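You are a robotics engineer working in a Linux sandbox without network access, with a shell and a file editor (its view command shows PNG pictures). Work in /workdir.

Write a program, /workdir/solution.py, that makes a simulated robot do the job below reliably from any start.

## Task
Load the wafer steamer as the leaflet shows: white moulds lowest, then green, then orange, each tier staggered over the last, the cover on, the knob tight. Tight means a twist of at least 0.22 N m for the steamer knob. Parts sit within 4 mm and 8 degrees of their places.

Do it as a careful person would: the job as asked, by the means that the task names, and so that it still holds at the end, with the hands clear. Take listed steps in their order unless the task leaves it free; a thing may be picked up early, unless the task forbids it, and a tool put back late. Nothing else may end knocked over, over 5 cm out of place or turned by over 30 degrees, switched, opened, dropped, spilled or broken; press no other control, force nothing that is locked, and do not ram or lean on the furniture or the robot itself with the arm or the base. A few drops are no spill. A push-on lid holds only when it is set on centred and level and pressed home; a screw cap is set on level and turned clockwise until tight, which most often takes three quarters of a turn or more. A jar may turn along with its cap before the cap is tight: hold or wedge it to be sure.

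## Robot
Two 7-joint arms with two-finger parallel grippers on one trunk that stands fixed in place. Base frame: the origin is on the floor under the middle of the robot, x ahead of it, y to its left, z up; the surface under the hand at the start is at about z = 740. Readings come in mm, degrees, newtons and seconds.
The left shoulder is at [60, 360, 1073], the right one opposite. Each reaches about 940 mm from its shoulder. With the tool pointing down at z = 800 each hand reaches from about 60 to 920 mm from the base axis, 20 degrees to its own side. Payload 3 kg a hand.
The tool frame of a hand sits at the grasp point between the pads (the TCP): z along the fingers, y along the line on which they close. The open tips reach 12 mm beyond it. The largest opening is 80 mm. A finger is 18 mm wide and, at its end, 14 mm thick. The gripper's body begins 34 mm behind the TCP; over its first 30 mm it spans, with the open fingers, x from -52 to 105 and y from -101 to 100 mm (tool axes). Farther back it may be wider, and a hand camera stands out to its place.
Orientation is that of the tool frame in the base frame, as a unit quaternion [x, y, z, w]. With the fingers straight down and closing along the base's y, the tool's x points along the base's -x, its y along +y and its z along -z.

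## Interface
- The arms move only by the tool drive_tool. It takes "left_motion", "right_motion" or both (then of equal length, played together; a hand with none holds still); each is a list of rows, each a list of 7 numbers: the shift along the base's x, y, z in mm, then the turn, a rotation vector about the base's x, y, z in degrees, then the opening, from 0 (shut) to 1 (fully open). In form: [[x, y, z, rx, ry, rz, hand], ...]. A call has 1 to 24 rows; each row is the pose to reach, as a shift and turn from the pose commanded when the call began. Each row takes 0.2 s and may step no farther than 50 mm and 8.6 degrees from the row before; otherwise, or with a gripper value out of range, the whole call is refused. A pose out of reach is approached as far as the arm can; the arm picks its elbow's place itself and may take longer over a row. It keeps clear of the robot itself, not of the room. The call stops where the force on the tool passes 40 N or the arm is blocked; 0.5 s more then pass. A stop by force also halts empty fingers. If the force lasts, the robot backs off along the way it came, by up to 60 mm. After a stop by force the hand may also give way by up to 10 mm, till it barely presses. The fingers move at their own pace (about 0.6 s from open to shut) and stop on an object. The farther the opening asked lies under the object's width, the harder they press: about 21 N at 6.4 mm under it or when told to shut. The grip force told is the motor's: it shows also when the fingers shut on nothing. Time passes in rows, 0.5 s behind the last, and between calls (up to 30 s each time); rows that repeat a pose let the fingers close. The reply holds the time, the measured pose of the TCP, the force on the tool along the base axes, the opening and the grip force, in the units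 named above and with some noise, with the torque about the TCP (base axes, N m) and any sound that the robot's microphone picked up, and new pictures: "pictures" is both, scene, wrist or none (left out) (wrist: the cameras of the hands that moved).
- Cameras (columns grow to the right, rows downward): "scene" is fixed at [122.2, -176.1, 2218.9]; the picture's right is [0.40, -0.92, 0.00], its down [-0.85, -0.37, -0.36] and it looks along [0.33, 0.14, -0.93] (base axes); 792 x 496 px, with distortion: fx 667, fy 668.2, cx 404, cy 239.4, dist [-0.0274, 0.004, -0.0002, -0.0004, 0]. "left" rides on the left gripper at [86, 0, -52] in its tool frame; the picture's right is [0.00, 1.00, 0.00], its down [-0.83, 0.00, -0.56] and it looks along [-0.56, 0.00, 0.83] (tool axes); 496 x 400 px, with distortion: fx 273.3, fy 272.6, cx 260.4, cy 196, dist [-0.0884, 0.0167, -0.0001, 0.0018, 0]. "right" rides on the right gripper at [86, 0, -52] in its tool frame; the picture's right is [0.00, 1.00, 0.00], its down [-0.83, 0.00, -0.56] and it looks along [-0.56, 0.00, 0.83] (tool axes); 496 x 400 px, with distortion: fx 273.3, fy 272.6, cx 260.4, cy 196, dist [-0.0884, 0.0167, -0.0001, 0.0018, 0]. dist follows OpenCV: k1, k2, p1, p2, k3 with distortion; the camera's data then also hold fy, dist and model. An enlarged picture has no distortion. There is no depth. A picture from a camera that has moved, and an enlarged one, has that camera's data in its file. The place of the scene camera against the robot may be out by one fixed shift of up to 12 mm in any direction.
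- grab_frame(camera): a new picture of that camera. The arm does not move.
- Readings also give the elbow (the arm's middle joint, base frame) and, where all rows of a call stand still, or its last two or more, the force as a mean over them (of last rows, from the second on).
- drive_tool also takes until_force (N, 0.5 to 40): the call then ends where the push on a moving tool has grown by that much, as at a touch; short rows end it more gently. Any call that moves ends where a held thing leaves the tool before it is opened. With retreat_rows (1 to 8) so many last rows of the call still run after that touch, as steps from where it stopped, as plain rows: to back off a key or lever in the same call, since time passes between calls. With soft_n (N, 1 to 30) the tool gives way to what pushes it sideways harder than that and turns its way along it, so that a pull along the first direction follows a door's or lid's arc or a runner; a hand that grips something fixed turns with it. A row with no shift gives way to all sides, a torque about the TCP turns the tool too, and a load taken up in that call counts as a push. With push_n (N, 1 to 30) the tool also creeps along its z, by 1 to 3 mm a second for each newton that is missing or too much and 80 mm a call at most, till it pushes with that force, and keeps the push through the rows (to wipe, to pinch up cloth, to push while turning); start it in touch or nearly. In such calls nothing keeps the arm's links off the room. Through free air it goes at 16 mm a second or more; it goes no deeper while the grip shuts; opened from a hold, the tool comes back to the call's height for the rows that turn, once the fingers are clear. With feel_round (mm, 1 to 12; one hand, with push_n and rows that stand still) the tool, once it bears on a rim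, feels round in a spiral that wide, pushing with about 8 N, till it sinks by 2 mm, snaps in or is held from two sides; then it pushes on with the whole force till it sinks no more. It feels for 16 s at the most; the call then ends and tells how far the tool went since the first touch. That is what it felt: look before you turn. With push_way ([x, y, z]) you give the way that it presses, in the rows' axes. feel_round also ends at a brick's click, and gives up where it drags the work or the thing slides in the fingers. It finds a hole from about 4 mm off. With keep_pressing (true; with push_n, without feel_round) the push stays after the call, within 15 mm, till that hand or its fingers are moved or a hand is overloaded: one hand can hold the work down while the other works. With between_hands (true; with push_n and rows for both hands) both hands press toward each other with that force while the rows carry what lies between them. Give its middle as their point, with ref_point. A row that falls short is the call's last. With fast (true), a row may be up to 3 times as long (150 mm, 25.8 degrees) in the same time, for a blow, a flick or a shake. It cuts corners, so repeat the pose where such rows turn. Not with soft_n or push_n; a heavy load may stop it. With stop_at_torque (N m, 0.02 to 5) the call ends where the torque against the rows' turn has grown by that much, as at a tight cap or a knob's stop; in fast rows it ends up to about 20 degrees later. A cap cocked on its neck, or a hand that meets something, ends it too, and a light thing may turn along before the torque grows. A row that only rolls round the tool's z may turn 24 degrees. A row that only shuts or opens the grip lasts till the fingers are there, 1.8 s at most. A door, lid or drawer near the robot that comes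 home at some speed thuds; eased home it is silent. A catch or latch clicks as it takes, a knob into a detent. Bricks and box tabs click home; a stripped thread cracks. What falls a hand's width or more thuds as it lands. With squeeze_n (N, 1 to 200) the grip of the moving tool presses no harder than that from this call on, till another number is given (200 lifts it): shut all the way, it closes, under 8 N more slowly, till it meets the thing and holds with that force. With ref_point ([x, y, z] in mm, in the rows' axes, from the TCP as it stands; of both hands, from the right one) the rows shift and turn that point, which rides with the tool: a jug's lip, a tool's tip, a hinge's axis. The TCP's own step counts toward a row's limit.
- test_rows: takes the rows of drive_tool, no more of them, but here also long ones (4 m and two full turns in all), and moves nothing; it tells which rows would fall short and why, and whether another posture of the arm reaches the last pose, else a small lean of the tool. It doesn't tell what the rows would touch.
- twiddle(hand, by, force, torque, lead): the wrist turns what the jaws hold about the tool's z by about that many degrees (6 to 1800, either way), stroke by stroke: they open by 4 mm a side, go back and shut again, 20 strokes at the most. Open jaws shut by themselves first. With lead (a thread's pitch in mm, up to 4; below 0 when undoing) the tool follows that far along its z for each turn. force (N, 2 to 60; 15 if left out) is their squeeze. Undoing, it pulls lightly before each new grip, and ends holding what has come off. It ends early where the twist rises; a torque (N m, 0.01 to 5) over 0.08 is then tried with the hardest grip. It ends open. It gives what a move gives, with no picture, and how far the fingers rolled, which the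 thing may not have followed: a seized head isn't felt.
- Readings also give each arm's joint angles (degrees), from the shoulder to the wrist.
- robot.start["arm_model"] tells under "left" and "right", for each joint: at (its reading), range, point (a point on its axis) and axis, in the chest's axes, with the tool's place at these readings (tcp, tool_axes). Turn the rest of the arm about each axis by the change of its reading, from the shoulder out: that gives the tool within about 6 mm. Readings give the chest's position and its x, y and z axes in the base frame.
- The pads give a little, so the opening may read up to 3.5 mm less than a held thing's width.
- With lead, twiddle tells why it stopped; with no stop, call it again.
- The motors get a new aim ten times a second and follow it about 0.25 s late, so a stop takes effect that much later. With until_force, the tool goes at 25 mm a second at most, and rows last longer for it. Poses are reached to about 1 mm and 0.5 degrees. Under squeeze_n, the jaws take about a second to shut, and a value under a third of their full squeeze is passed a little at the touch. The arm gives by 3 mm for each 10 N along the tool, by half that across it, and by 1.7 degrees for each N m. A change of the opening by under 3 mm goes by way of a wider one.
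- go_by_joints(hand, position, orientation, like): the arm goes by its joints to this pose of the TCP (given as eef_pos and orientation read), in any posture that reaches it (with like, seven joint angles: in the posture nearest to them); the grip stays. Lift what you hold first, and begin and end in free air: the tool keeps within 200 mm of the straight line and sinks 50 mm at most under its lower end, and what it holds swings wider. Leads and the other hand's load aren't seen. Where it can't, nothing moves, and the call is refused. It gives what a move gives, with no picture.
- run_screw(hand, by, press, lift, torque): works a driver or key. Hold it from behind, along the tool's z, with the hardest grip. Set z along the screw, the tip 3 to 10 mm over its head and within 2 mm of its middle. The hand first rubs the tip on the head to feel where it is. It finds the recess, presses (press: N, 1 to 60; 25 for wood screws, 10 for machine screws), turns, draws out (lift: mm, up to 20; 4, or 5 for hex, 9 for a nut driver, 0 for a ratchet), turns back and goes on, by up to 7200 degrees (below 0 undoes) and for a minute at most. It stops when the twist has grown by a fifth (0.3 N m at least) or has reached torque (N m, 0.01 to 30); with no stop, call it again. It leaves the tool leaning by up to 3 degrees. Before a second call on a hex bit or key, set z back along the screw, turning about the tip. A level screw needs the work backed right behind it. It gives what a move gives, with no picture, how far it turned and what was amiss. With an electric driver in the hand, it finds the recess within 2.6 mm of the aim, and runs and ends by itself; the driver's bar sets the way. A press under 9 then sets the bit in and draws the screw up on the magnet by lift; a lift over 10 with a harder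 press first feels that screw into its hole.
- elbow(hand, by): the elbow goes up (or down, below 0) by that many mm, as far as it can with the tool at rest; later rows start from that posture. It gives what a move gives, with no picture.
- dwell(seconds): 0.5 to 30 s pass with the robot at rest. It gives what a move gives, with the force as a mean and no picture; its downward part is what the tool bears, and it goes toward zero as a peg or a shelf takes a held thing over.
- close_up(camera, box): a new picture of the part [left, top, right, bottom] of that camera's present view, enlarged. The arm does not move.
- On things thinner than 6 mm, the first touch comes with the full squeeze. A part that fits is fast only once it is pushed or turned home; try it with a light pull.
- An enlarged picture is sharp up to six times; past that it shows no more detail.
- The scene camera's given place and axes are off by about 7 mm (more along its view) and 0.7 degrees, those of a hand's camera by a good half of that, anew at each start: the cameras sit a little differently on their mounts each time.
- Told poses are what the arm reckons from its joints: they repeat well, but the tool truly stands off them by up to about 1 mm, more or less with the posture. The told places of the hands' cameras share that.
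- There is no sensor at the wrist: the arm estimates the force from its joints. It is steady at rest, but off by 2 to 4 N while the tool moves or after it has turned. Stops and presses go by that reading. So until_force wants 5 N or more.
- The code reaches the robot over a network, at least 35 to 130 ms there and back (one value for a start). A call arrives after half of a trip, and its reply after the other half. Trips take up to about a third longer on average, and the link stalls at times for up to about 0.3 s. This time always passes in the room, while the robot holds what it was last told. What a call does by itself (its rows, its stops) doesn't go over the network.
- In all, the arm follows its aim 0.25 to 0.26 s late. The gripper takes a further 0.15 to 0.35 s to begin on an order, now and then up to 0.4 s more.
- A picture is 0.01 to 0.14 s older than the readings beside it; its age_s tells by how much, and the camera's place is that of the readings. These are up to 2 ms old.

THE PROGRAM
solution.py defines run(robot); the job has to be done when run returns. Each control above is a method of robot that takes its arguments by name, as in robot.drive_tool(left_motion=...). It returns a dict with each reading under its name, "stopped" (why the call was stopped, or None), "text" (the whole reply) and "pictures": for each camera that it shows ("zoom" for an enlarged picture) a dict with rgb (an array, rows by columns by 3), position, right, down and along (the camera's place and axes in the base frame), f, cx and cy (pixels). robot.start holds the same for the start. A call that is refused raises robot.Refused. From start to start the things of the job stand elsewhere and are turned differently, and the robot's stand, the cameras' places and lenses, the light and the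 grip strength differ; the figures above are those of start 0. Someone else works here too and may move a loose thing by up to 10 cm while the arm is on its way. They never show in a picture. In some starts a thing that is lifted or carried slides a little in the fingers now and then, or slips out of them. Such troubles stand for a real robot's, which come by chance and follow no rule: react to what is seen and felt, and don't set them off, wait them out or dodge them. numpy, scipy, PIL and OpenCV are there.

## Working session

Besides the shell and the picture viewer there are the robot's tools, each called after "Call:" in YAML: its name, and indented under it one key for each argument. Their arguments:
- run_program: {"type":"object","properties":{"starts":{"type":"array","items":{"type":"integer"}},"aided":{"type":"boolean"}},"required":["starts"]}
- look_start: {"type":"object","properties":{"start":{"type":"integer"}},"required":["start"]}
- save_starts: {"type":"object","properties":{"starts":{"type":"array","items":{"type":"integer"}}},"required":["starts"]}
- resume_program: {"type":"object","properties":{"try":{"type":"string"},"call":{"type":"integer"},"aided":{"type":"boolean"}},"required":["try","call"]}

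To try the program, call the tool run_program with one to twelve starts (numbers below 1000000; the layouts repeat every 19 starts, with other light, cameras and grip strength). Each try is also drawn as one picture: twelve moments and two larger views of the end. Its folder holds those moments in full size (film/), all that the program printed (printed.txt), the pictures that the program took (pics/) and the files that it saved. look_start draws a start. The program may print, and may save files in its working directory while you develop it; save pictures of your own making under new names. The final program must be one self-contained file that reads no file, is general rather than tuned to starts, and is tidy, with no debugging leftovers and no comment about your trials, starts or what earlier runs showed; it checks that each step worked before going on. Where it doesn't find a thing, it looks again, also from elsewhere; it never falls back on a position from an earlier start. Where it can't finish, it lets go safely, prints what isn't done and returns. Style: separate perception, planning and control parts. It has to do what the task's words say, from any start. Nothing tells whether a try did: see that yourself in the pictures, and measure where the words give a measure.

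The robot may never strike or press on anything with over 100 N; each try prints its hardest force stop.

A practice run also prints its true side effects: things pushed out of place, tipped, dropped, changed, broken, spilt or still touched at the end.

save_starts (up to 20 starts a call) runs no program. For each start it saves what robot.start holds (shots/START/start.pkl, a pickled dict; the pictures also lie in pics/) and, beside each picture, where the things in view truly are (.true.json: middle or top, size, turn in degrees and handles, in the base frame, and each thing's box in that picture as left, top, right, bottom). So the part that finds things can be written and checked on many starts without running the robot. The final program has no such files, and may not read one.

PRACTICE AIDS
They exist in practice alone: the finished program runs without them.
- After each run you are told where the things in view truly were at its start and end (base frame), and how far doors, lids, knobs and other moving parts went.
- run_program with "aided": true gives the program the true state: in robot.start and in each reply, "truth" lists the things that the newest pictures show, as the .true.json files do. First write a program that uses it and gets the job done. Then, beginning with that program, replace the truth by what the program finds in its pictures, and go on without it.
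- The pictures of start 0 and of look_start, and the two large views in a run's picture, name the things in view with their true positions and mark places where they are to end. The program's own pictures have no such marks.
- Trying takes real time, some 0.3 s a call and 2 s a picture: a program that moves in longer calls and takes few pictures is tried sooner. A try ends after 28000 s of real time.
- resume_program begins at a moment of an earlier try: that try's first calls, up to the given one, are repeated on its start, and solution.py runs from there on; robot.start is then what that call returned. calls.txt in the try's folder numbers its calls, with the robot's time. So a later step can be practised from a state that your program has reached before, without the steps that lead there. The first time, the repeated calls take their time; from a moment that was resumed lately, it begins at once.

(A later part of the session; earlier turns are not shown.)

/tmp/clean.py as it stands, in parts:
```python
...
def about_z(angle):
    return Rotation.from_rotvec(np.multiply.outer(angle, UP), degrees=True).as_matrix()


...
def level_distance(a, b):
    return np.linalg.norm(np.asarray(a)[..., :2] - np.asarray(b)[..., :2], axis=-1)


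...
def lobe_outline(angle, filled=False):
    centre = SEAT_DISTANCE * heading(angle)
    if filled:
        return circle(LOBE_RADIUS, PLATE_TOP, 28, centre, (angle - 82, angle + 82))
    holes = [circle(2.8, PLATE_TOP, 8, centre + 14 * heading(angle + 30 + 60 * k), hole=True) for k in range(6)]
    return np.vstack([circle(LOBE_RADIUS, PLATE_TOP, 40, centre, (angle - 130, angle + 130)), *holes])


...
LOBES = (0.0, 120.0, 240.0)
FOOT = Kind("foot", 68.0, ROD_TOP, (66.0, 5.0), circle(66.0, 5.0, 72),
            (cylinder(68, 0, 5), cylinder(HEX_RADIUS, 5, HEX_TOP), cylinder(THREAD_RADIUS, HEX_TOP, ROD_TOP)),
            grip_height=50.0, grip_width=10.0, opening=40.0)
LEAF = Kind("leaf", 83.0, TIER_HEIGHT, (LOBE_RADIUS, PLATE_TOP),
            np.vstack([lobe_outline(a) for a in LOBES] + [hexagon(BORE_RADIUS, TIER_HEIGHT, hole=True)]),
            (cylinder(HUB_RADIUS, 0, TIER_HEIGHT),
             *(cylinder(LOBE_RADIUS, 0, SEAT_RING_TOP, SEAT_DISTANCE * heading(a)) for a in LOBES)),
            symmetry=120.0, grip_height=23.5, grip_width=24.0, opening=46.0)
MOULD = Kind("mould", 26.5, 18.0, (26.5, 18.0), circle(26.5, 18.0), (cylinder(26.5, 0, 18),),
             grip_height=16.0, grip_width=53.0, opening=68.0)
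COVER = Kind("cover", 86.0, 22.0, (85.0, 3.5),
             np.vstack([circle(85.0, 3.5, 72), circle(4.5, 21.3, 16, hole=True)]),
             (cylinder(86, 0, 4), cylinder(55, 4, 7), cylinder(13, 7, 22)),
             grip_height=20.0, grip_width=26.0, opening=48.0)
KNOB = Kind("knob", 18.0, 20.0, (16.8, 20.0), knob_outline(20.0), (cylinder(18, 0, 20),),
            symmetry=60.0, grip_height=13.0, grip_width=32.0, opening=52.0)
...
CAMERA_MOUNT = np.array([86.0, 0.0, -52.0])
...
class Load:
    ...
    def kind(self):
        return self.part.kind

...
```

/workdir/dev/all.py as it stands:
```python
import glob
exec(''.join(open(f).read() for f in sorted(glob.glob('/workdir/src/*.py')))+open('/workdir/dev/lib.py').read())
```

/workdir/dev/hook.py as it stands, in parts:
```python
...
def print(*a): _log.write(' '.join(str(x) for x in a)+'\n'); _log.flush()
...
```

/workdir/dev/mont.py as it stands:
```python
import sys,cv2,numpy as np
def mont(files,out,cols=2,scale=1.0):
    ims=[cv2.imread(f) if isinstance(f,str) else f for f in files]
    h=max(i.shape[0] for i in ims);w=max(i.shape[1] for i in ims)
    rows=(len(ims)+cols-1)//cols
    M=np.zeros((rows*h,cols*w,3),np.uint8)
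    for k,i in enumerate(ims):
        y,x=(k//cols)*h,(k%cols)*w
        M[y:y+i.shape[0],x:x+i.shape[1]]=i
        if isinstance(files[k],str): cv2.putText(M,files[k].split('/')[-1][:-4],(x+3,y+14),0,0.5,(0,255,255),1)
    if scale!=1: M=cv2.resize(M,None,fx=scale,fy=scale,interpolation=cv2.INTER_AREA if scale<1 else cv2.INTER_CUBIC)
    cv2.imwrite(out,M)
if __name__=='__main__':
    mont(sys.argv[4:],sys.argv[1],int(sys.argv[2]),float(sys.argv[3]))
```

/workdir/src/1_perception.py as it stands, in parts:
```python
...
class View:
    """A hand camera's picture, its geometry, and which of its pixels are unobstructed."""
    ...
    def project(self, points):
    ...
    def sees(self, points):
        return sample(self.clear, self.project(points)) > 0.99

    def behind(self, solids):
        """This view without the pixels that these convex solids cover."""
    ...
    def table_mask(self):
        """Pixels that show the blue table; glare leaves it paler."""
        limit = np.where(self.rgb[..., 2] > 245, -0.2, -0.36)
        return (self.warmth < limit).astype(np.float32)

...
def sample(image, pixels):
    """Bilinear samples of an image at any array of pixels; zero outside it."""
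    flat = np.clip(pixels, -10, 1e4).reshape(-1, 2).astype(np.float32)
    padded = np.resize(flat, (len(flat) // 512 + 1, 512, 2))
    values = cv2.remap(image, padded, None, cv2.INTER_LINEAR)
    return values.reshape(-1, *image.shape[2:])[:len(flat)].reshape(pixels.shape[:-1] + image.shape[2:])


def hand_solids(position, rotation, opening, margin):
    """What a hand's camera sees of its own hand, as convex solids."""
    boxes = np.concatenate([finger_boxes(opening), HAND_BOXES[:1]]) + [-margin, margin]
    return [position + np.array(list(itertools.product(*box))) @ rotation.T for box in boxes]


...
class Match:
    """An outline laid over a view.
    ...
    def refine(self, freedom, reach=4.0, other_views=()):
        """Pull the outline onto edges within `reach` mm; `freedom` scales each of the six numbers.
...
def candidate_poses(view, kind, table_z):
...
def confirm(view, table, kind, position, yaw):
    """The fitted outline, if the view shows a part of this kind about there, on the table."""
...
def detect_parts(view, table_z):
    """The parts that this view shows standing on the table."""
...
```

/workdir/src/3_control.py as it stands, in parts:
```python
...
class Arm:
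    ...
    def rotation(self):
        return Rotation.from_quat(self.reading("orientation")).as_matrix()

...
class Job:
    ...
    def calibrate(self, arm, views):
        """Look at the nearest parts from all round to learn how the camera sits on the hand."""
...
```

Call:
run_program:
  starts: [9,10,11,12,13,14]
  aided: false

```text
start 9: the program ran to its end; ended at 902 s after 386 calls; force stops 0; side effects: none; picture: runs/027_start9/film.png
truly, at the start (base frame, mm): steamer foot middle [763.0, 121.0, 810.0], turned -91.0 degrees; steamer leaf middle [639.0, 321.0, 756.0], turned -83.0 degrees; white sago mould middle [678.0, -24.0, 749.0], turned -36.0 degrees; white sago mould middle [573.0, -333.0, 749.0], turned 105.0 degrees; white sago mould middle [674.0, -191.0, 749.0], turned -7.0 degrees; steamer leaf middle [827.0, 317.0, 756.0], turned 3.0 degrees; green sago mould middle [633.0, 128.0, 749.0], turned 38.0 degrees; green sago mould middle [914.0, -245.0, 749.0], turned -166.0 degrees; green sago mould middle [764.0, -275.0, 749.0], turned -104.0 degrees; steamer leaf middle [751.0, 521.0, 756.0], turned 82.0 degrees; orange sago mould middle [654.0, -115.0, 749.0], turned 4.0 degrees; orange sago mould middle [657.0, -274.0, 749.0], turned 52.0 degrees; orange sago mould middle [815.0, -386.0, 749.0], turned 109.0 degrees; drip cover middle [854.0, -75.0, 751.0], turned -91.0 degrees; steamer knob middle [900.0, 155.0, 750.0], turned 99.0 degrees
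truly, at the end (base frame, mm): steamer foot middle [764.0, 121.0, 810.0], turned -94.0 degrees; steamer leaf middle [752.0, 122.0, 806.0], turned -94.0 degrees; white sago mould middle [815.0, 117.0, 770.0], turned -40.0 degrees; white sago mould middle [736.0, 79.0, 770.0], turned -119.0 degrees; white sago mould middle [743.0, 165.0, 770.0], turned -21.0 degrees; steamer leaf middle [757.0, 110.0, 774.0], turned -34.0 degrees; green sago mould middle [793.0, 162.0, 802.0], turned 35.0 degrees; green sago mould middle [715.0, 124.0, 802.0], turned 163.0 degrees; steamer leaf middle [777.0, 120.0, 838.0], turned 85.0 degrees; orange sago mould middle [743.0, 166.0, 834.0], turned -1.0 degrees; drip cover middle [764.0, 120.0, 859.0], turned -116.0 degrees; steamer knob middle [764.0, 121.0, 880.0], turned 162.0 degrees
The knob went 22 degrees past the cover; its last twist read 0.36 N m.
The steamer is loaded and its knob is tight.

start 10: the program ran to its end; ended at 854 s after 389 calls; force stops 0; side effects: none; picture: runs/027_start10/film.png
truly, at the start (base frame, mm): steamer foot middle [655.0, 50.0, 810.0], turned -90.0 degrees; steamer leaf middle [538.0, 248.0, 756.0], turned -80.0 degrees; white sago mould middle [485.0, 14.0, 749.0], turned 48.0 degrees; white sago mould middle [551.0, -435.0, 749.0], turned 44.0 degrees; white sago mould middle [504.0, -257.0, 749.0], turned -86.0 degrees; steamer leaf middle [724.0, 248.0, 756.0], turned -47.0 degrees; green sago mould middle [473.0, -183.0, 749.0], turned -92.0 degrees; green sago mould middle [535.0, -72.0, 749.0], turned 12.0 degrees; green sago mould middle [795.0, -391.0, 749.0], turned -119.0 degrees; steamer leaf middle [552.0, 484.0, 756.0], turned 170.0 degrees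; orange sago mould middle [590.0, -223.0, 749.0], turned -69.0 degrees; orange sago mould middle [599.0, -308.0, 749.0], turned 91.0 degrees; orange sago mould middle [701.0, -343.0, 749.0], turned -176.0 degrees; drip cover middle [747.0, -178.0, 751.0], turned -102.0 degrees; steamer knob middle [519.0, 96.0, 750.0], turned 168.0 degrees; leaflet middle [976.0, 134.0, 873.0], turned -89.0 degrees
truly, at the end (base frame, mm): steamer foot middle [652.0, 49.0, 810.0], turned -90.0 degrees; steamer leaf middle [646.0, 38.0, 774.0], turned -30.0 degrees; white sago mould middle [702.0, 48.0, 770.0], turned 47.0 degrees; white sago mould middle [627.0, 93.0, 770.0], turned -86.0 degrees; steamer leaf middle [639.0, 49.0, 806.0], turned -90.0 degrees; green sago mould middle [676.0, 92.0, 802.0], turned -82.0 degrees; green sago mould middle [601.0, 49.0, 802.0], turned 12.0 degrees; green sago mould middle [677.0, 5.0, 802.0], turned -119.0 degrees; steamer leaf middle [646.0, 60.0, 838.0], turned -150.0 degrees; orange sago mould middle [627.0, 92.0, 834.0], turned -119.0 degrees; drip cover middle [652.0, 50.0, 859.0], turned -103.0 degrees; steamer knob middle [652.0, 49.0, 880.0], turned 137.0 degrees
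cover: the cover left the fingers
The knob went 21 degrees past the cover; its last twist read 0.34 N m.
The steamer is loaded and its knob is tight.

start 11: the program ran to its end; ended at 798 s after 343 calls; force stops 0; side effects: none; picture: runs/027_start11/film.png
truly, at the start (base frame, mm): steamer foot middle [638.0, -44.0, 810.0], turned -87.0 degrees; steamer leaf middle [471.0, 70.0, 756.0], turned 178.0 degrees; white sago mould middle [508.0, -76.0, 749.0], turned 71.0 degrees; white sago mould middle [620.0, -585.0, 749.0], turned -8.0 degrees; white sago mould middle [433.0, -403.0, 749.0], turned -109.0 degrees; steamer leaf middle [681.0, 185.0, 756.0], turned -42.0 degrees; green sago mould middle [454.0, -298.0, 749.0], turned -96.0 degrees; green sago mould middle [481.0, -188.0, 749.0], turned -72.0 degrees; green sago mould middle [640.0, -421.0, 749.0], turned 21.0 degrees; steamer leaf middle [612.0, 420.0, 756.0], turned 65.0 degrees; orange sago mould middle [538.0, -270.0, 749.0], turned -79.0 degrees; orange sago mould middle [517.0, -383.0, 749.0], turned 162.0 degrees; orange sago mould middle [453.0, -552.0, 749.0], turned 114.0 degrees; drip cover middle [686.0, -238.0, 751.0], turned 8.0 degrees; steamer knob middle [415.0, -58.0, 750.0], turned -35.0 degrees; leaflet middle [953.0, 3.0, 873.0], turned -88.0 degrees
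truly, at the end (base frame, mm): steamer foot middle [639.0, -46.0, 810.0], turned -92.0 degrees; steamer leaf middle [633.0, -35.0, 774.0], turned -152.0 degrees; white sago mould middle [612.0, -88.0, 770.0], turned -164.0 degrees; steamer leaf middle [626.0, -45.0, 806.0], turned -92.0 degrees; green sago mould middle [589.0, -44.0, 802.0], turned -101.0 degrees; green sago mould middle [662.0, -90.0, 802.0], turned 16.0 degrees; drip cover middle [639.0, -46.0, 859.0], turned 3.0 degrees; steamer knob middle [639.0, -46.0, 880.0], turned -69.0 degrees
The knob went 22 degrees past the cover; its last twist read 0.45 N m.
The steamer is loaded and its knob is tight.

start 12: the program ran to its end; ended at 821 s after 352 calls; force stops 0; side effects: none; picture: runs/027_start12/film.png
truly, at the start (base frame, mm): steamer foot middle [707.0, -45.0, 810.0], turned -92.0 degrees; steamer leaf middle [582.0, 154.0, 756.0], turned -78.0 degrees; white sago mould middle [602.0, -290.0, 749.0], turned -151.0 degrees; white sago mould middle [803.0, -435.0, 749.0], turned -49.0 degrees; white sago mould middle [532.0, -110.0, 749.0], turned 108.0 degrees; steamer leaf middle [786.0, 161.0, 756.0], turned -42.0 degrees; green sago mould middle [519.0, -204.0, 749.0], turned 117.0 degrees; green sago mould middle [639.0, -182.0, 749.0], turned 129.0 degrees; green sago mould middle [732.0, -536.0, 749.0], turned 135.0 degrees; steamer leaf middle [758.0, 386.0, 756.0], turned 100.0 degrees; orange sago mould middle [601.0, -564.0, 749.0], turned 155.0 degrees; orange sago mould middle [546.0, -451.0, 749.0], turned -162.0 degrees; orange sago mould middle [643.0, -410.0, 749.0], turned 122.0 degrees; drip cover middle [798.0, -243.0, 751.0], turned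 -89.0 degrees; steamer knob middle [574.0, -11.0, 750.0], turned 57.0 degrees
truly, at the end (base frame, mm): steamer foot middle [704.0, -43.0, 810.0], turned -97.0 degrees; steamer leaf middle [717.0, -45.0, 774.0], turned 83.0 degrees; white sago mould middle [675.0, -82.0, 770.0], turned 173.0 degrees; white sago mould middle [755.0, -49.0, 770.0], turned -54.0 degrees; white sago mould middle [686.0, 4.0, 770.0], turned 144.0 degrees; steamer leaf middle [697.0, -53.0, 838.0], turned -37.0 degrees; green sago mould middle [735.0, -4.0, 802.0], turned 121.0 degrees; green sago mould middle [723.0, -90.0, 802.0], turned 64.0 degrees; green sago mould middle [655.0, -35.0, 802.0], turned 135.0 degrees; steamer leaf middle [709.0, -55.0, 806.0], turned 22.0 degrees; orange sago mould middle [675.0, -83.0, 834.0], turned 121.0 degrees; drip cover middle [705.0, -43.0, 859.0], turned -94.0 degrees; steamer knob middle [704.0, -43.0, 880.0], turned 2.0 degrees
The knob went 21 degrees past the cover; its last twist read 0.41 N m.
The steamer is loaded and its knob is tight.

start 13: the program ran to its end; ended at 932 s after 412 calls; force stops 0; side effects: none; picture: runs/027_start13/film.png
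truly, at the start (base frame, mm): steamer foot middle [776.0, 38.0, 810.0], turned -175.0 degrees; steamer leaf middle [539.0, 246.0, 756.0], turned -83.0 degrees; white sago mould middle [526.0, -54.0, 749.0], turned -82.0 degrees; white sago mould middle [486.0, -416.0, 749.0], turned -170.0 degrees; white sago mould middle [480.0, -300.0, 749.0], turned -99.0 degrees; steamer leaf middle [733.0, 281.0, 756.0], turned -39.0 degrees; green sago mould middle [547.0, -170.0, 749.0], turned 124.0 degrees; green sago mould middle [663.0, -303.0, 749.0], turned 67.0 degrees; green sago mould middle [639.0, -485.0, 749.0], turned -15.0 degrees; steamer leaf middle [725.0, 499.0, 756.0], turned -81.0 degrees; orange sago mould middle [577.0, -298.0, 749.0], turned 6.0 degrees; orange sago mould middle [851.0, -305.0, 749.0], turned -126.0 degrees; orange sago mould middle [631.0, -384.0, 749.0], turned -7.0 degrees; drip cover middle [707.0, -164.0, 751.0], turned -90.0 degrees; steamer knob middle [612.0, 20.0, 750.0], turned 151.0 degrees; leaflet middle [975.0, 60.0, 873.0], turned -87.0 degrees
truly, at the end (base frame, mm): steamer foot middle [735.0, 57.0, 810.0], turned 179.0 degrees; steamer leaf middle [725.0, 63.0, 806.0], turned -122.0 degrees; white sago mould middle [779.0, 30.0, 770.0], turned -88.0 degrees; white sago mould middle [692.0, 32.0, 770.0], turned -5.0 degrees; white sago mould middle [736.0, 107.0, 770.0], turned -81.0 degrees; steamer leaf middle [724.0, 50.0, 774.0], turned -61.0 degrees; green sago mould middle [692.0, 82.0, 802.0], turned -178.0 degrees; steamer leaf middle [746.0, 50.0, 838.0], turned 59.0 degrees; orange sago mould middle [736.0, 107.0, 834.0], turned -82.0 degrees; drip cover middle [735.0, 56.0, 859.0], turned -125.0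 degrees; steamer knob middle [735.0, 57.0, 880.0], turned 122.0 degrees
making room: the fingers missed the knob
green mould 3: the mould left the fingers
green mould 3: the mould left the fingers
The knob went 23 degrees past the cover; its last twist read 0.41 N m.
The steamer is loaded and its knob is tight.

start 14: the program ran to its end; ended at 596 s after 312 calls; force stops 0; side effects: none; picture: runs/027_start14/film.png
truly, at the start (base frame, mm): steamer foot middle [740.0, 90.0, 810.0], turned 94.0 degrees; steamer leaf middle [536.0, 272.0, 756.0], turned -86.0 degrees; white sago mould middle [495.0, 102.0, 749.0], turned 83.0 degrees; white sago mould middle [508.0, -167.0, 749.0], turned -83.0 degrees; white sago mould middle [682.0, -398.0, 749.0], turned 110.0 degrees; steamer leaf middle [721.0, 296.0, 756.0], turned -45.0 degrees; green sago mould middle [524.0, -64.0, 749.0], turned 136.0 degrees; green sago mould middle [853.0, -256.0, 749.0], turned 41.0 degrees; green sago mould middle [711.0, -245.0, 749.0], turned 159.0 degrees; steamer leaf middle [638.0, 539.0, 756.0], turned -95.0 degrees; orange sago mould middle [588.0, -149.0, 749.0], turned -103.0 degrees; orange sago mould middle [473.0, -280.0, 749.0], turned -169.0 degrees; orange sago mould middle [565.0, -278.0, 749.0], turned 23.0 degrees; drip cover middle [734.0, -103.0, 751.0], turned -89.0 degrees; steamer knob middle [621.0, 57.0, 750.0], turned -76.0 degrees
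truly, at the end (base frame, mm): steamer foot middle [740.0, 90.0, 810.0], turned 94.0 degrees; steamer leaf middle [536.0, 272.0, 756.0], turned -86.0 degrees; white sago mould middle [712.0, 131.0, 770.0], turned 154.0 degrees; white sago mould middle [791.0, 94.0, 770.0], turned -83.0 degrees; white sago mould middle [719.0, 46.0, 770.0], turned -62.0 degrees; steamer leaf middle [735.0, 79.0, 774.0], turned -26.0 degrees; green sago mould middle [762.0, 136.0, 802.0], turned 148.0 degrees; green sago mould middle [769.0, 51.0, 802.0], turned 70.0 degrees; green sago mould middle [690.0, 86.0, 802.0], turned 171.0 degrees; steamer leaf middle [728.0, 89.0, 806.0], turned -85.0 degrees; orange sago mould middle [588.0, -149.0, 749.0], turned -103.0 degrees; orange sago mould middle [473.0, -280.0, 749.0], turned -169.0 degrees; orange sago mould middle [565.0, -278.0, 749.0], turned 23.0 degrees; drip cover middle [734.0, -103.0, 751.0], turned -89.0 degrees; steamer knob middle [561.0, 139.0, 750.0], turned -80.0 degrees
white mould 3: the fingers missed the mould
leaf 2: things round the leaf are not as they were
leaf 3: the fingers missed the leaf
leaf 3: the fingers missed the leaf
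leaf 3: the fingers missed the leaf
leaf 3: the fingers missed the leaf
leaf 3: the fingers missed the leaf
leaf 3: the fingers missed the leaf
Not done: leaf 3, orange mould 1, orange mould 2, orange mould 3, cover, knob, tightening
```

```bash
cd /workdir; ls runs/027_start14; tail -32 runs/027_start14/calls.txt | cut -c1-260; ls runs/027_start14/pics/*png | sort -t/ -k4 -n | tail -16
```

```text
calls.txt
film
film.png
pics
printed.txt
solution.py
281 536.6 s drive_tool
282 537.8 s drive_tool
283 540.7 s drive_tool
284 542.1 s drive_tool
285 548.4 s drive_tool
286 549.5 s drive_tool
287 550.3 s drive_tool
288 551.8 s drive_tool
289 552.5 s drive_tool
290 552.6 s close_up
291 558.5 s drive_tool
292 559.6 s drive_tool
293 560.4 s drive_tool
294 562.7 s drive_tool
295 564.7 s drive_tool
296 566.5 s drive_tool
297 567.9 s drive_tool
298 570.9 s drive_tool
299 572.0 s drive_tool
300 575.5 s drive_tool
301 576.2 s drive_tool
302 577.7 s drive_tool
303 578.5 s drive_tool
304 578.5 s close_up
305 581.7 s drive_tool
306 582.5 s drive_tool
307 584.8 s drive_tool
308 586.8 s drive_tool
309 587.9 s drive_tool
310 589.3 s drive_tool
311 592.2 s drive_tool
312 595.6 s drive_tool
runs/027_start14/pics/292_left.png
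runs/027_start14/pics/296_left.png
runs/027_start14/pics/299_zoom.png
runs/027_start14/pics/302_left.png
runs/027_start14/pics/308_left.png
runs/027_start14/pics/312_left.png
runs/027_start14/pics/315_zoom.png
runs/027_start14/pics/318_left.png
runs/027_start14/pics/324_left.png
runs/027_start14/pics/328_left.png
runs/027_start14/pics/331_zoom.png
runs/027_start14/pics/334_left.png
runs/027_start14/pics/340_left.png
runs/027_start14/pics/342_left.png
runs/027_start14/pics/346_zoom.png
runs/027_start14/pics/348_left.png
```

View /workdir/runs/027_start14/film.png

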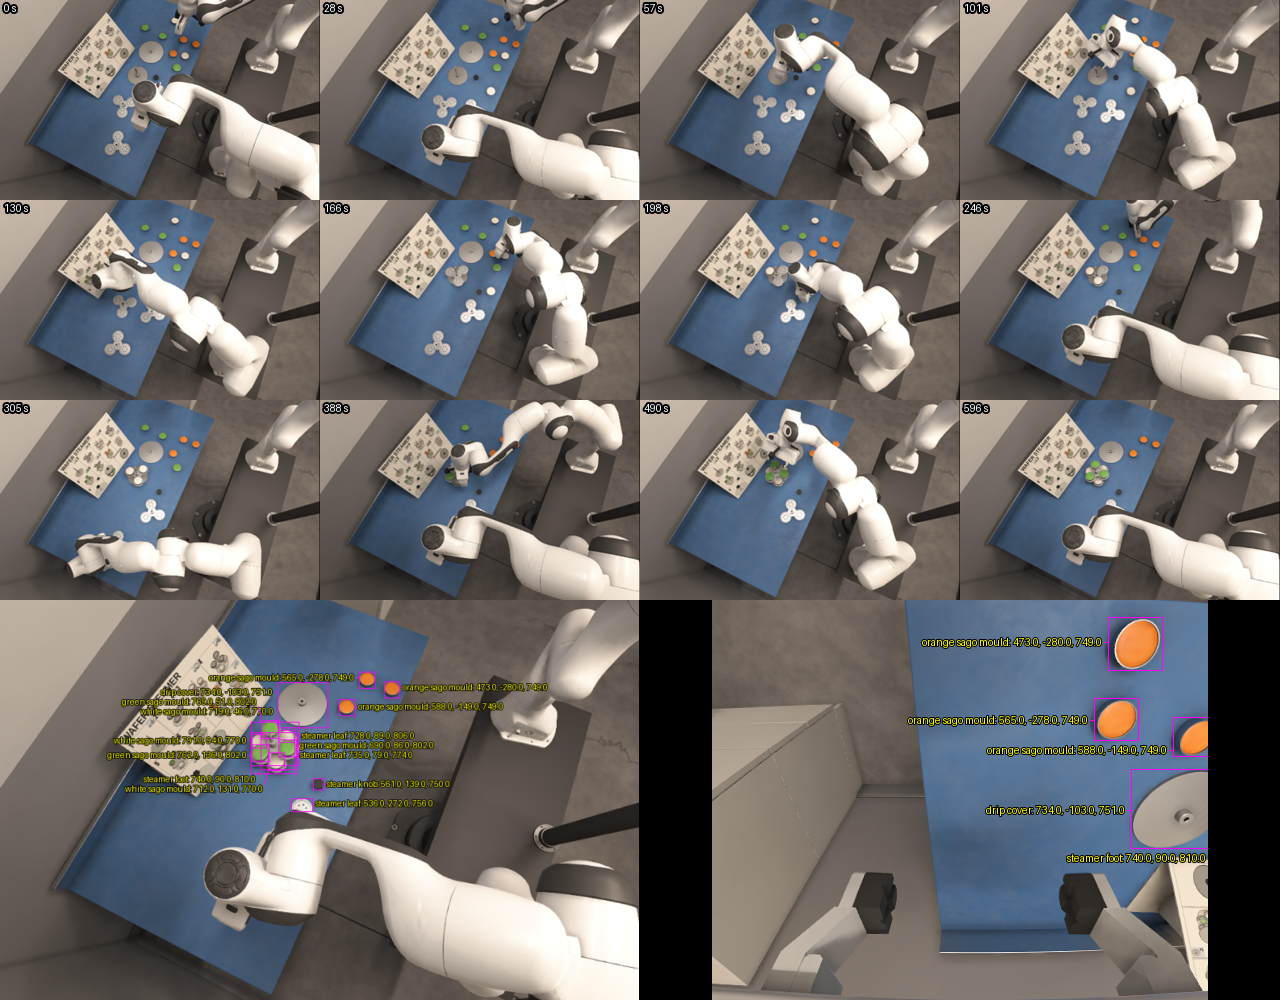

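```bash
cd /workdir && P=runs/027_start14/pics; ls $P/*png | sort -t/ -k4 -n | tail -26 | head -10; python3 dev/mont.py /tmp/m.png 3 1 $P/302_left.png $P/308_left.png $P/348_left.png; cat $P/302_left.json | head -c 500
```

```text
runs/027_start14/pics/252_right.png
runs/027_start14/pics/254_zoom.png
runs/027_start14/pics/260_zoom.png
runs/027_start14/pics/264_left.png
runs/027_start14/pics/267_zoom.png
runs/027_start14/pics/270_left.png
runs/027_start14/pics/276_left.png
runs/027_start14/pics/280_left.png
runs/027_start14/pics/283_zoom.png
runs/027_start14/pics/286_left.png
{"position": [510.7, 293.4, 935.0], "right": [-0.9406, 0.3396, 0.0016], "down": [0.3345, 0.9274, -0.1676], "along": [-0.0583, -0.1571, -0.9858], "f": 273.3, "cx": 260.4, "cy": 196.0, "fy": 272.6, "dist": [-0.0884, 0.0167, -0.0001, 0.0018, 0], "model": "radial", "age_s": 0.092}
```

View /tmp/m.png

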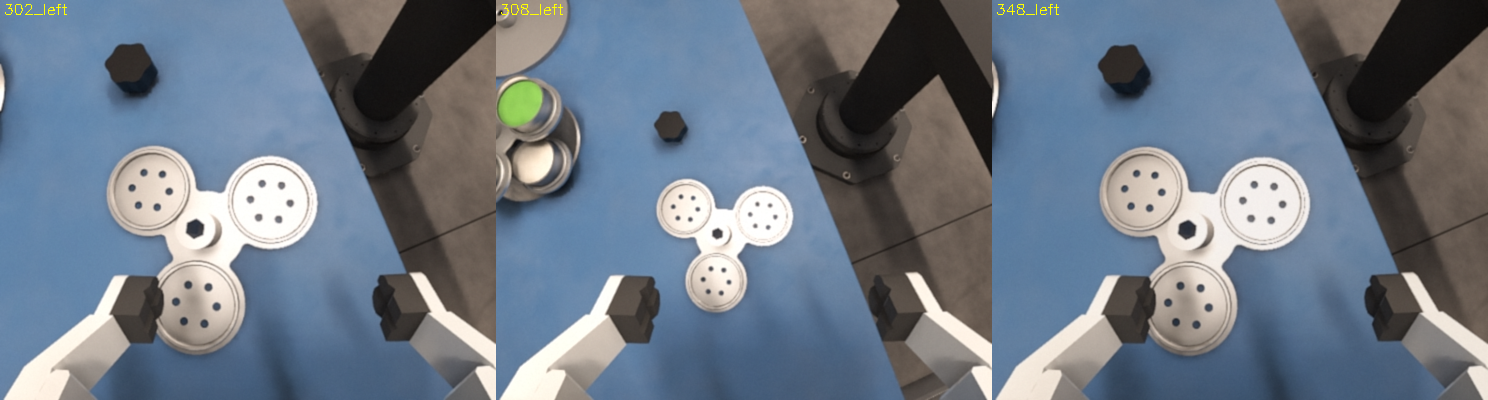

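```bash
cd /workdir && cat >> dev/lib.py <<'EOF'
def picview(run,name,err=np.zeros(6)):
    p=json.load(open(f'/workdir/runs/{run}/pics/{name}.json'))
    p={k:(np.array(v,float) if isinstance(v,list) else v) for k,v in p.items()}
    p['rgb']=cv2.imread(f'/workdir/runs/{run}/pics/{name}.png')[...,::-1].copy()
    return View(p,err)
def picnames(run): return [os.path.basename(f)[:-4] for f in sorted(glob.glob(f'/workdir/runs/{run}/pics/*.png'),key=lambda f:int(os.path.basename(f).split('_')[0])) if not os.path.basename(f).startswith('000')]
def handview(run,name,err=np.zeros(6),margin=4.):
    v=picview(run,name,err); p=v.picture
    y=p['right']; a=p['along']; d=p['down']
    x=-0.562*a-0.827*d; z=0.827*a-0.562*d; R=np.column_stack([x,y,z])
    return v.behind(hand_solids(p['position']-R@CAMERA_MOUNT,R,80.,margin))
def recal(run,side):
    names=picnames(run); names=names[:names.index([n for n in names if 'zoom' in n][0])-1]
    views=[handview(run,n) for n in names if side in n]
    return calibrate(views,740.),views
EOF
python3 - <<'EOF'
exec(open('/workdir/dev/all.py').read())
R='027_start14'
(err,z),views=recal(R,'left'); print(err,z)
(err2,z2),views2=recal(R,'right'); print(err2,z2)
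for v,zz in [(v,z2) for v in views2]+[(v,z) for v in views]:
    print(v.position.round(),[(p.position[:2].round().tolist(),round(p.yaw)) for p in detect_parts(v,zz) if p.kind is LEAF])
for n in ('270_left','276_left','302_left','308_left'):
    v=handview(R,n,err,1.); print(n,v.position.round(),[(p.kind.name,p.position[:2].round().tolist(),round(p.yaw)) for p in detect_parts(v,z)])
EOF
```

```text
[-2.11  1.59  2.49 -0.35  0.    0.5 ] 738.6836900346102
[-3.07 -0.6  -7.99 -0.18  0.33 -0.14] 739.2168363446909
[ 307. -473. 1108.] []
[ 528. -444. 1088.] []
[ 527. -113. 1089.] []
[ 328. -113. 1108.] []
[ 496. -166.  989.] []
[ 540. -241. 1032.] []
[ 483. -373.  989.] []
[ 586. -297. 1033.] []
[ 672. -334.  989.] []
[ 316.  468. 1100.] [([547.0, 273.0], -56), ([649.0, 538.0], -65), ([728.0, 306.0], 105)]
[ 536.  438. 1080.] [([649.0, 538.0], 55), ([547.0, 274.0], -56), ([729.0, 306.0], -135)]
[ 536.  108. 1081.] [([547.0, 274.0], -56), ([729.0, 306.0], 105)]
[ 336.  108. 1100.] [([547.0, 274.0], -176)]
[482. 171. 981.] [([547.0, 273.0], 64), ([729.0, 305.0], -135), ([650.0, 538.0], 55)]
[ 522.  241. 1020.] [([547.0, 274.0], 64)]
[462. 365. 980.] [([547.0, 273.0], -56), ([729.0, 306.0], 105)]
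[ 558.  300. 1022.] [([729.0, 306.0], -135), ([547.0, 274.0], -176)]
[641. 336. 981.] []
270_left [513. 294. 933.] [('knob', [560.0, 139.0], 40)]
276_left [ 513.  293. 1043.] [('foot', [736.0, 94.0], 0), ('leaf', [547.0, 273.0], -56), ('knob', [561.0, 139.0], 40)]
302_left [513. 294. 932.] [('knob', [560.0, 140.0], 40)]
308_left [ 513.  293. 1043.] [('foot', [736.0, 94.0], 0), ('leaf', [547.0, 273.0], -56), ('knob', [560.0, 139.0], 40)]
```

```bash
cd /workdir && cat > dev/phantom.py <<'EOF'
exec(open('/workdir/dev/all.py').read())
R='027_start14'
(err,z),views=recal(R,'left')
for n in picnames(R)[18:]:
    if 'left' in n and int(n.split('_')[0])<272:
        v=handview(R,n,err,1.); L=[(p.position[:2].round().tolist(),round(p.yaw)) for p in detect_parts(v,z) if p.kind is LEAF]
        if L: print(n,v.position.round(),L)
EOF
python3 dev/phantom.py
```

```text
052_left [ 734.   94. 1005.] [([547.0, 274.0], -56), ([729.0, 306.0], -15)]
078_left [718. 285. 932.] [([729.0, 306.0], 105)]
186_left [639. 519. 932.] [([650.0, 538.0], -65)]
264_left [ 736.   91. 1056.] [([547.0, 274.0], 64)]
```

```bash
cd /workdir && cat > dev/phantom.py <<'EOF'
exec(open('/workdir/dev/all.py').read())
R='027_start14'
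(err,z),views=recal(R,'left')
for n in picnames(R):
    if 'left' in n and int(n.split('_')[0])<272:
        v=handview(R,n,err,1.); out=set()
        for pos,yaw in candidate_poses(v,LEAF,z):
            m=Match(v,LEAF.outline,pos,about_z(yaw)).refine([5,5,0,0,0,5])
            if min(level_distance(m.position,t) for t in ([547,274],[729,306],[650,538],[740,90]))>10: out.add((*m.position[:2].round().tolist(),round(float(m.support),2),round(float(m.visible),2),bool(confirm(v,v.table_mask(),LEAF,pos,yaw))))
        if out: print(n,v.position.round(),out)
EOF
python3 dev/phantom.py
```

```text
028_left [ 316.  468. 1100.] {(628.0, 583.0, 0.53, 1.0, False), (621.0, 497.0, 0.55, 1.0, False), (519.0, 315.0, 0.55, 1.0, False), (680.0, 318.0, 0.5, 0.97, False), (699.0, 534.0, 0.53, 1.0, False), (597.0, 277.0, 0.54, 1.0, False), (764.0, 341.0, 0.43, 0.95, False), (525.0, 228.0, 0.54, 1.0, False)}
031_left [ 536.  438. 1080.] {(681.0, 319.0, 0.57, 1.0, False), (764.0, 341.0, 0.56, 1.0, False), (742.0, 258.0, 0.54, 1.0, False), (597.0, 277.0, 0.57, 1.0, False), (699.0, 534.0, 0.54, 1.0, False), (628.0, 584.0, 0.55, 1.0, False), (621.0, 497.0, 0.54, 1.0, False)}
034_left [ 536.  108. 1081.] {(742.0, 257.0, 0.56, 1.0, False), (764.0, 341.0, 0.55, 1.0, False), (597.0, 277.0, 0.56, 1.0, False), (680.0, 319.0, 0.56, 1.0, False)}
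036_left [ 336.  108. 1100.] {(549.0, -147.0, 0.16, 1.0, False), (680.0, 319.0, 0.55, 0.95, False), (519.0, 315.0, 0.55, 1.0, False), (525.0, 229.0, 0.57, 1.0, False), (741.0, 258.0, 0.47, 1.0, False), (763.0, 341.0, 0.84, 0.57, False), (561.0, -195.0, 0.21, 1.0, False), (596.0, 277.0, 0.57, 1.0, False)}
039_left [482. 171. 981.] {(621.0, 497.0, 0.47, 1.0, False), (764.0, 341.0, 0.85, 0.55, False), (628.0, 583.0, 0.39, 1.0, False), (525.0, 229.0, 0.54, 0.98, False), (597.0, 277.0, 0.56, 1.0, False), (681.0, 319.0, 0.57, 0.96, False), (699.0, 534.0, 0.41, 1.0, False), (742.0, 257.0, 0.5, 0.92, False), (519.0, 315.0, 0.54, 1.0, False)}
041_left [ 522.  241. 1020.] {(597.0, 277.0, 0.62, 0.88, False), (519.0, 315.0, 0.56, 0.96, False), (525.0, 229.0, 0.54, 1.0, False)}
044_left [462. 365. 980.] {(525.0, 228.0, 0.54, 1.0, False), (597.0, 277.0, 0.56, 1.0, False), (519.0, 315.0, 0.54, 1.0, False), (681.0, 319.0, 0.55, 1.0, False)}
046_left [ 558.  300. 1022.] {(597.0, 277.0, 0.55, 1.0, False), (764.0, 341.0, 0.54, 1.0, False), (680.0, 319.0, 0.56, 1.0, False), (742.0, 258.0, 0.54, 1.0, False), (621.0, 497.0, 0.54, 0.99, False), (519.0, 315.0, 0.54, 1.0, False), (525.0, 229.0, 0.54, 1.0, False)}
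049_left [641. 336. 981.] {(519.0, 315.0, 0.55, 1.0, False), (525.0, 228.0, 0.54, 1.0, False), (597.0, 277.0, 0.56, 0.98, False)}
052_left [ 734.   94. 1005.] {(680.0, 319.0, 0.52, 1.0, False), (597.0, 277.0, 0.56, 1.0, False), (764.0, 341.0, 0.78, 0.67, True), (742.0, 258.0, 0.55, 1.0, False)}
078_left [718. 285. 932.] {(680.0, 319.0, 0.56, 0.96, False), (597.0, 277.0, 0.52, 0.97, False), (764.0, 341.0, 0.73, 0.66, True), (742.0, 257.0, 0.51, 0.94, False)}
087_left [ 737.   68. 1023.] {(529.0, -148.0, 0.16, 0.83, False), (543.0, -198.0, 0.27, 0.45, False)}
096_left [ 427. -138.  878.] {(568.0, -185.0, 0.12, 1.0, False), (558.0, -135.0, 0.13, 1.0, False)}
186_left [639. 519. 932.] {(699.0, 534.0, 0.72, 0.7, True), (621.0, 497.0, 0.54, 1.0, False), (628.0, 583.0, 0.65, 0.78, False)}
264_left [ 736.   91. 1056.] {(519.0, 315.0, 0.57, 0.96, False), (525.0, 229.0, 0.56, 1.0, False), (597.0, 277.0, 0.54, 1.0, False)}
270_left [513. 294. 933.] {(519.0, 315.0, 0.53, 0.93, False), (525.0, 229.0, 0.54, 1.0, False), (597.0, 277.0, 0.65, 0.8, False)}
```

```bash
cd /workdir && cat > dev/phantom.py <<'EOF'
exec(open('/workdir/dev/all.py').read())
R='027_start14'
(err,z),views=recal(R,'left'); ims=[]
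for n in ('049_left','270_left','302_left'):
    v=handview(R,n,err,1.); table=v.table_mask(); done=set()
    for pos,yaw in candidate_poses(v,LEAF,z):
        m=Match(v,LEAF.outline,pos,about_z(yaw)).refine([5,5,0,0,0,5]); s=m.refine([5,5,5,0,0,1],2.)
        points = m.position + LEAF.outline[:, :3] @ m.rotation.T
        away = 6 * LEAF.outline[:, 3:] @ m.rotation.T
        seen = v.sees(points)
        o,i = (sample(table, v.project(points + sign * away))[seen].mean() for sign in (1, -1))
        print(n,m.position.round(),f'{m.support:.2f} {m.visible:.2f} scaled {s.support:.2f} dz {s.position[2]-z:.1f} out {o:.2f} in {i:.2f}')
    ims.append((table*v.clear*255).astype('u1')[...,None].repeat(3,2))
mont(ims+[f'/workdir/runs/{R}/pics/049_left.png'],'/tmp/m.png',4,.8)
EOF
python3 dev/phantom.py
```

```text
049_left [547. 273. 739.] 0.99 1.00 scaled 1.00 dz -0.3 out 0.14 in 0.00
049_left [525. 228. 739.] 0.54 1.00 scaled 0.54 dz -0.2 out 0.08 in 0.06
049_left [597. 277. 739.] 0.56 0.98 scaled 0.56 dz -0.3 out 0.34 in 0.23
049_left [547. 273. 739.] 0.99 1.00 scaled 1.00 dz -0.2 out 0.14 in 0.00
049_left [547. 273. 739.] 1.00 1.00 scaled 1.00 dz -0.3 out 0.14 in 0.00
049_left [519. 315. 739.] 0.55 1.00 scaled 0.55 dz -0.1 out 0.34 in 0.27
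270_left [525. 229. 739.] 0.54 1.00 scaled 0.54 dz 0.0 out 0.50 in 0.36
270_left [547. 274. 739.] 1.00 0.95 scaled 1.00 dz 0.1 out 0.25 in 0.00
270_left [547. 274. 739.] 1.00 0.95 scaled 1.00 dz 0.1 out 0.25 in 0.00
270_left [519. 315. 739.] 0.53 0.93 scaled 0.53 dz 0.1 out 0.47 in 0.41
270_left [597. 277. 739.] 0.65 0.80 scaled 0.65 dz 0.1 out 0.54 in 0.29
270_left [547. 274. 739.] 1.00 0.95 scaled 1.00 dz 0.1 out 0.25 in 0.00
302_left [525. 229. 739.] 0.54 1.00 scaled 0.54 dz -0.1 out 0.49 in 0.36
302_left [547. 274. 739.] 1.00 0.95 scaled 1.00 dz -0.0 out 0.25 in 0.00
302_left [547. 274. 739.] 1.00 0.95 scaled 1.00 dz -0.0 out 0.25 in 0.00
302_left [519. 315. 739.] 0.53 0.93 scaled 0.53 dz 0.0 out 0.47 in 0.41
302_left [597. 277. 739.] 0.64 0.82 scaled 0.64 dz -0.0 out 0.55 in 0.31
302_left [547. 274. 739.] 1.00 0.95 scaled 1.00 dz -0.0 out 0.25 in 0.00
```

View /tmp/m.png

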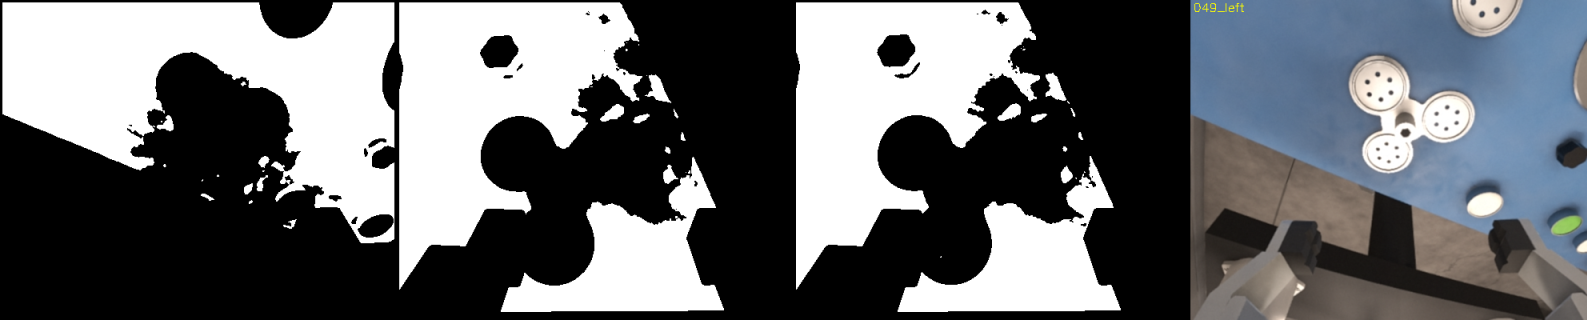

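```bash
cd /workdir && cat > dev/warm.py <<'EOF'
exec(open('/workdir/dev/all.py').read())
from multiprocessing import Pool
cv2.setNumThreads(1)
def one(a):
    R,side=a
    names=picnames(R); names=names[:names.index([n for n in names if 'zoom' in n][0])-1]
    ins=[];outs=[];med=[]
    for n in names:
        if side not in n: continue
        v=handview(R,n); med.append(np.median(v.warmth[(v.warmth<-.25)&(v.clear>0)]))
        for kind in (LEAF,COVER,FOOT,KNOB,MOULD):
          done=[]
          for pos,yaw in candidate_poses(v,kind,740.):
            if np.linalg.norm(pos-v.position)>620 or any(level_distance(pos,d)<10 for d in done): continue
            m=Match(v,kind.outline,pos,about_z(yaw)).refine([5,5,9,0,0,5])
            if m.support<.85 or m.visible<.8 or abs(m.position[2]-740)>14: continue
            done.append(pos)
            o=kind.outline if kind is not LEAF else np.vstack([lobe_outline(a,True) for a in LOBES])
            p=m.position+o[:,:3]@m.rotation.T; aw=6*o[:,3:]@m.rotation.T; s=v.sees(p)
            ins.append((np.percentile(sample(v.warmth,v.project(p-aw))[s],25),kind.name,med[-1])); outs.append((np.percentile(sample(v.warmth,v.project(p+aw))[s],50),kind.name,med[-1]))
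    f=lambda t:f'{t[0]:.2f} {t[1]} ({t[2]:.2f})'
    return f'{R} {side} table med {np.min(med):.2f}..{np.max(med):.2f} | bluest part {f(min(ins))} typical {np.median([i[0] for i in ins if i[1]=="leaf"] or [9]):.2f} | palest table {f(max(outs))} {sorted(o[0] for o in outs)[-3]:.2f}'
runs=[os.path.basename(r) for r in sorted(glob.glob('/workdir/runs/02[567]*'))]
with Pool(os.cpu_count()) as p: print('\n'.join(p.map(one,[(r,s) for r in runs for s in('left','right')])))
EOF
nproc; OMP_NUM_THREADS=1 OPENBLAS_NUM_THREADS=1 python3 dev/warm.py
```

```text
2
025_start19 left table med -0.68..-0.63 | bluest part -0.12 leaf (-0.68) typical -0.07 | palest table -0.59 leaf (-0.63) -0.61
025_start19 right table med -0.70..-0.64 | bluest part -0.12 cover (-0.70) typical -0.10 | palest table -0.56 mould (-0.64) -0.59
025_start20 left table med -0.63..-0.59 | bluest part -0.19 knob (-0.63) typical -0.02 | palest table -0.51 mould (-0.60) -0.55
025_start20 right table med -0.68..-0.63 | bluest part -0.15 knob (-0.68) typical -0.08 | palest table -0.54 mould (-0.63) -0.58
025_start21 left table med -0.54..-0.50 | bluest part 0.04 leaf (-0.54) typical 0.07 | palest table -0.43 knob (-0.50) -0.44
025_start21 right table med -0.54..-0.49 | bluest part 0.00 mould (-0.54) typical 9.00 | palest table -0.34 mould (-0.49) -0.42
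025_start25 left table med -0.63..-0.59 | bluest part -0.04 leaf (-0.62) typical -0.02 | palest table -0.51 leaf (-0.59) -0.54
025_start25 right table med -0.58..-0.53 | bluest part 0.02 knob (-0.58) typical 9.00 | palest table -0.46 mould (-0.53) -0.49
025_start26 left table med -0.60..-0.56 | bluest part -0.01 leaf (-0.58) typical 0.01 | palest table -0.47 leaf (-0.56) -0.49
025_start26 right table med -0.58..-0.52 | bluest part 0.03 cover (-0.56) typical 9.00 | palest table -0.38 mould (-0.52) -0.40
025_start6 left table med -0.68..-0.63 | bluest part -0.09 leaf (-0.66) typical -0.06 | palest table -0.54 knob (-0.63) -0.58
025_start6 right table med -0.67..-0.63 | bluest part -0.05 knob (-0.67) typical 9.00 | palest table -0.56 mould (-0.63) -0.58
026_start22 left table med -0.49..-0.44 | bluest part 0.02 knob (-0.48) typical 0.12 | palest table -0.36 mould (-0.49) -0.41
026_start22 right table med -0.56..-0.48 | bluest part 0.05 knob (-0.53) typical 9.00 | palest table -0.41 mould (-0.53) -0.43
026_start23 left table med -0.55..-0.50 | bluest part 0.03 leaf (-0.52) typical 0.06 | palest table -0.42 leaf (-0.50) -0.45
026_start23 right table med -0.56..-0.49 | bluest part 0.03 knob (-0.56) typical 9.00 | palest table -0.43 mould (-0.54) -0.44
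026_start24 left table med -0.49..-0.45 | bluest part 0.07 leaf (-0.46) typical 0.12 | palest table -0.41 leaf (-0.46) -0.42
026_start24 right table med -0.48..-0.44 | bluest part 0.03 mould (-0.44) typical 9.00 | palest table -0.36 mould (-0.44) -0.38
026_start27 left table med -0.57..-0.53 | bluest part -0.00 leaf (-0.57) typical 0.03 | palest table -0.47 leaf (-0.53) -0.50
026_start27 right table med -0.62..-0.56 | bluest part -0.02 leaf (-0.61) typical -0.02 | palest table -0.45 mould (-0.60) -0.50
026_start38 left table med -0.46..-0.42 | bluest part 0.10 leaf (-0.43) typical 0.15 | palest table -0.37 leaf (-0.42) -0.39
026_start38 right table med -0.50..-0.44 | bluest part 0.06 foot (-0.49) typical 0.09 | palest table -0.36 mould (-0.44) -0.38
026_start39 left table med -0.66..-0.61 | bluest part -0.22 knob (-0.65) typical -0.04 | palest table -0.54 mould (-0.63) -0.59
026_start39 right table med -0.65..-0.59 | bluest part -0.11 knob (-0.64) typical -0.05 | palest table -0.49 mould (-0.59) -0.54
027_start10 left table med -0.65..-0.60 | bluest part -0.07 knob (-0.65) typical -0.03 | palest table -0.53 knob (-0.60) -0.55
027_start10 right table med -0.59..-0.53 | bluest part -0.01 knob (-0.53) typical 9.00 | palest table -0.47 mould (-0.56) -0.49
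027_start11 left table med -0.50..-0.44 | bluest part 0.00 mould (-0.48) typical 0.09 | palest table -0.38 leaf (-0.46) -0.43
027_start11 right table med -0.51..-0.45 | bluest part 0.00 mould (-0.46) typical 0.08 | palest table -0.35 mould (-0.45) -0.37
027_start12 left table med -0.69..-0.64 | bluest part -0.09 leaf (-0.69) typical -0.07 | palest table -0.57 leaf (-0.64) -0.60
027_start12 right table med -0.70..-0.63 | bluest part -0.11 knob (-0.70) typical -0.10 | palest table -0.58 mould (-0.63) -0.59
027_start13 left table med -0.58..-0.54 | bluest part -0.03 leaf (-0.58) typical 0.02 | palest table -0.41 mould (-0.58) -0.49
027_start13 right table med -0.56..-0.51 | bluest part -0.17 knob (-0.56) typical 9.00 | palest table -0.42 mould (-0.51) -0.45
027_start14 left table med -0.47..-0.43 | bluest part 0.05 mould (-0.47) typical 0.14 | palest table -0.34 mould (-0.43) -0.39
027_start14 right table med -0.44..-0.37 | bluest part 0.09 mould (-0.44) typical 9.00 | palest table -0.29 mould (-0.40) -0.30
027_start9 left table med -0.56..-0.51 | bluest part 0.00 knob (-0.54) typical 0.05 | palest table -0.45 foot (-0.56) -0.48
027_start9 right table med -0.57..-0.51 | bluest part 0.08 cover (-0.54) typical 9.00 | palest table -0.41 mould (-0.51) -0.46
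```

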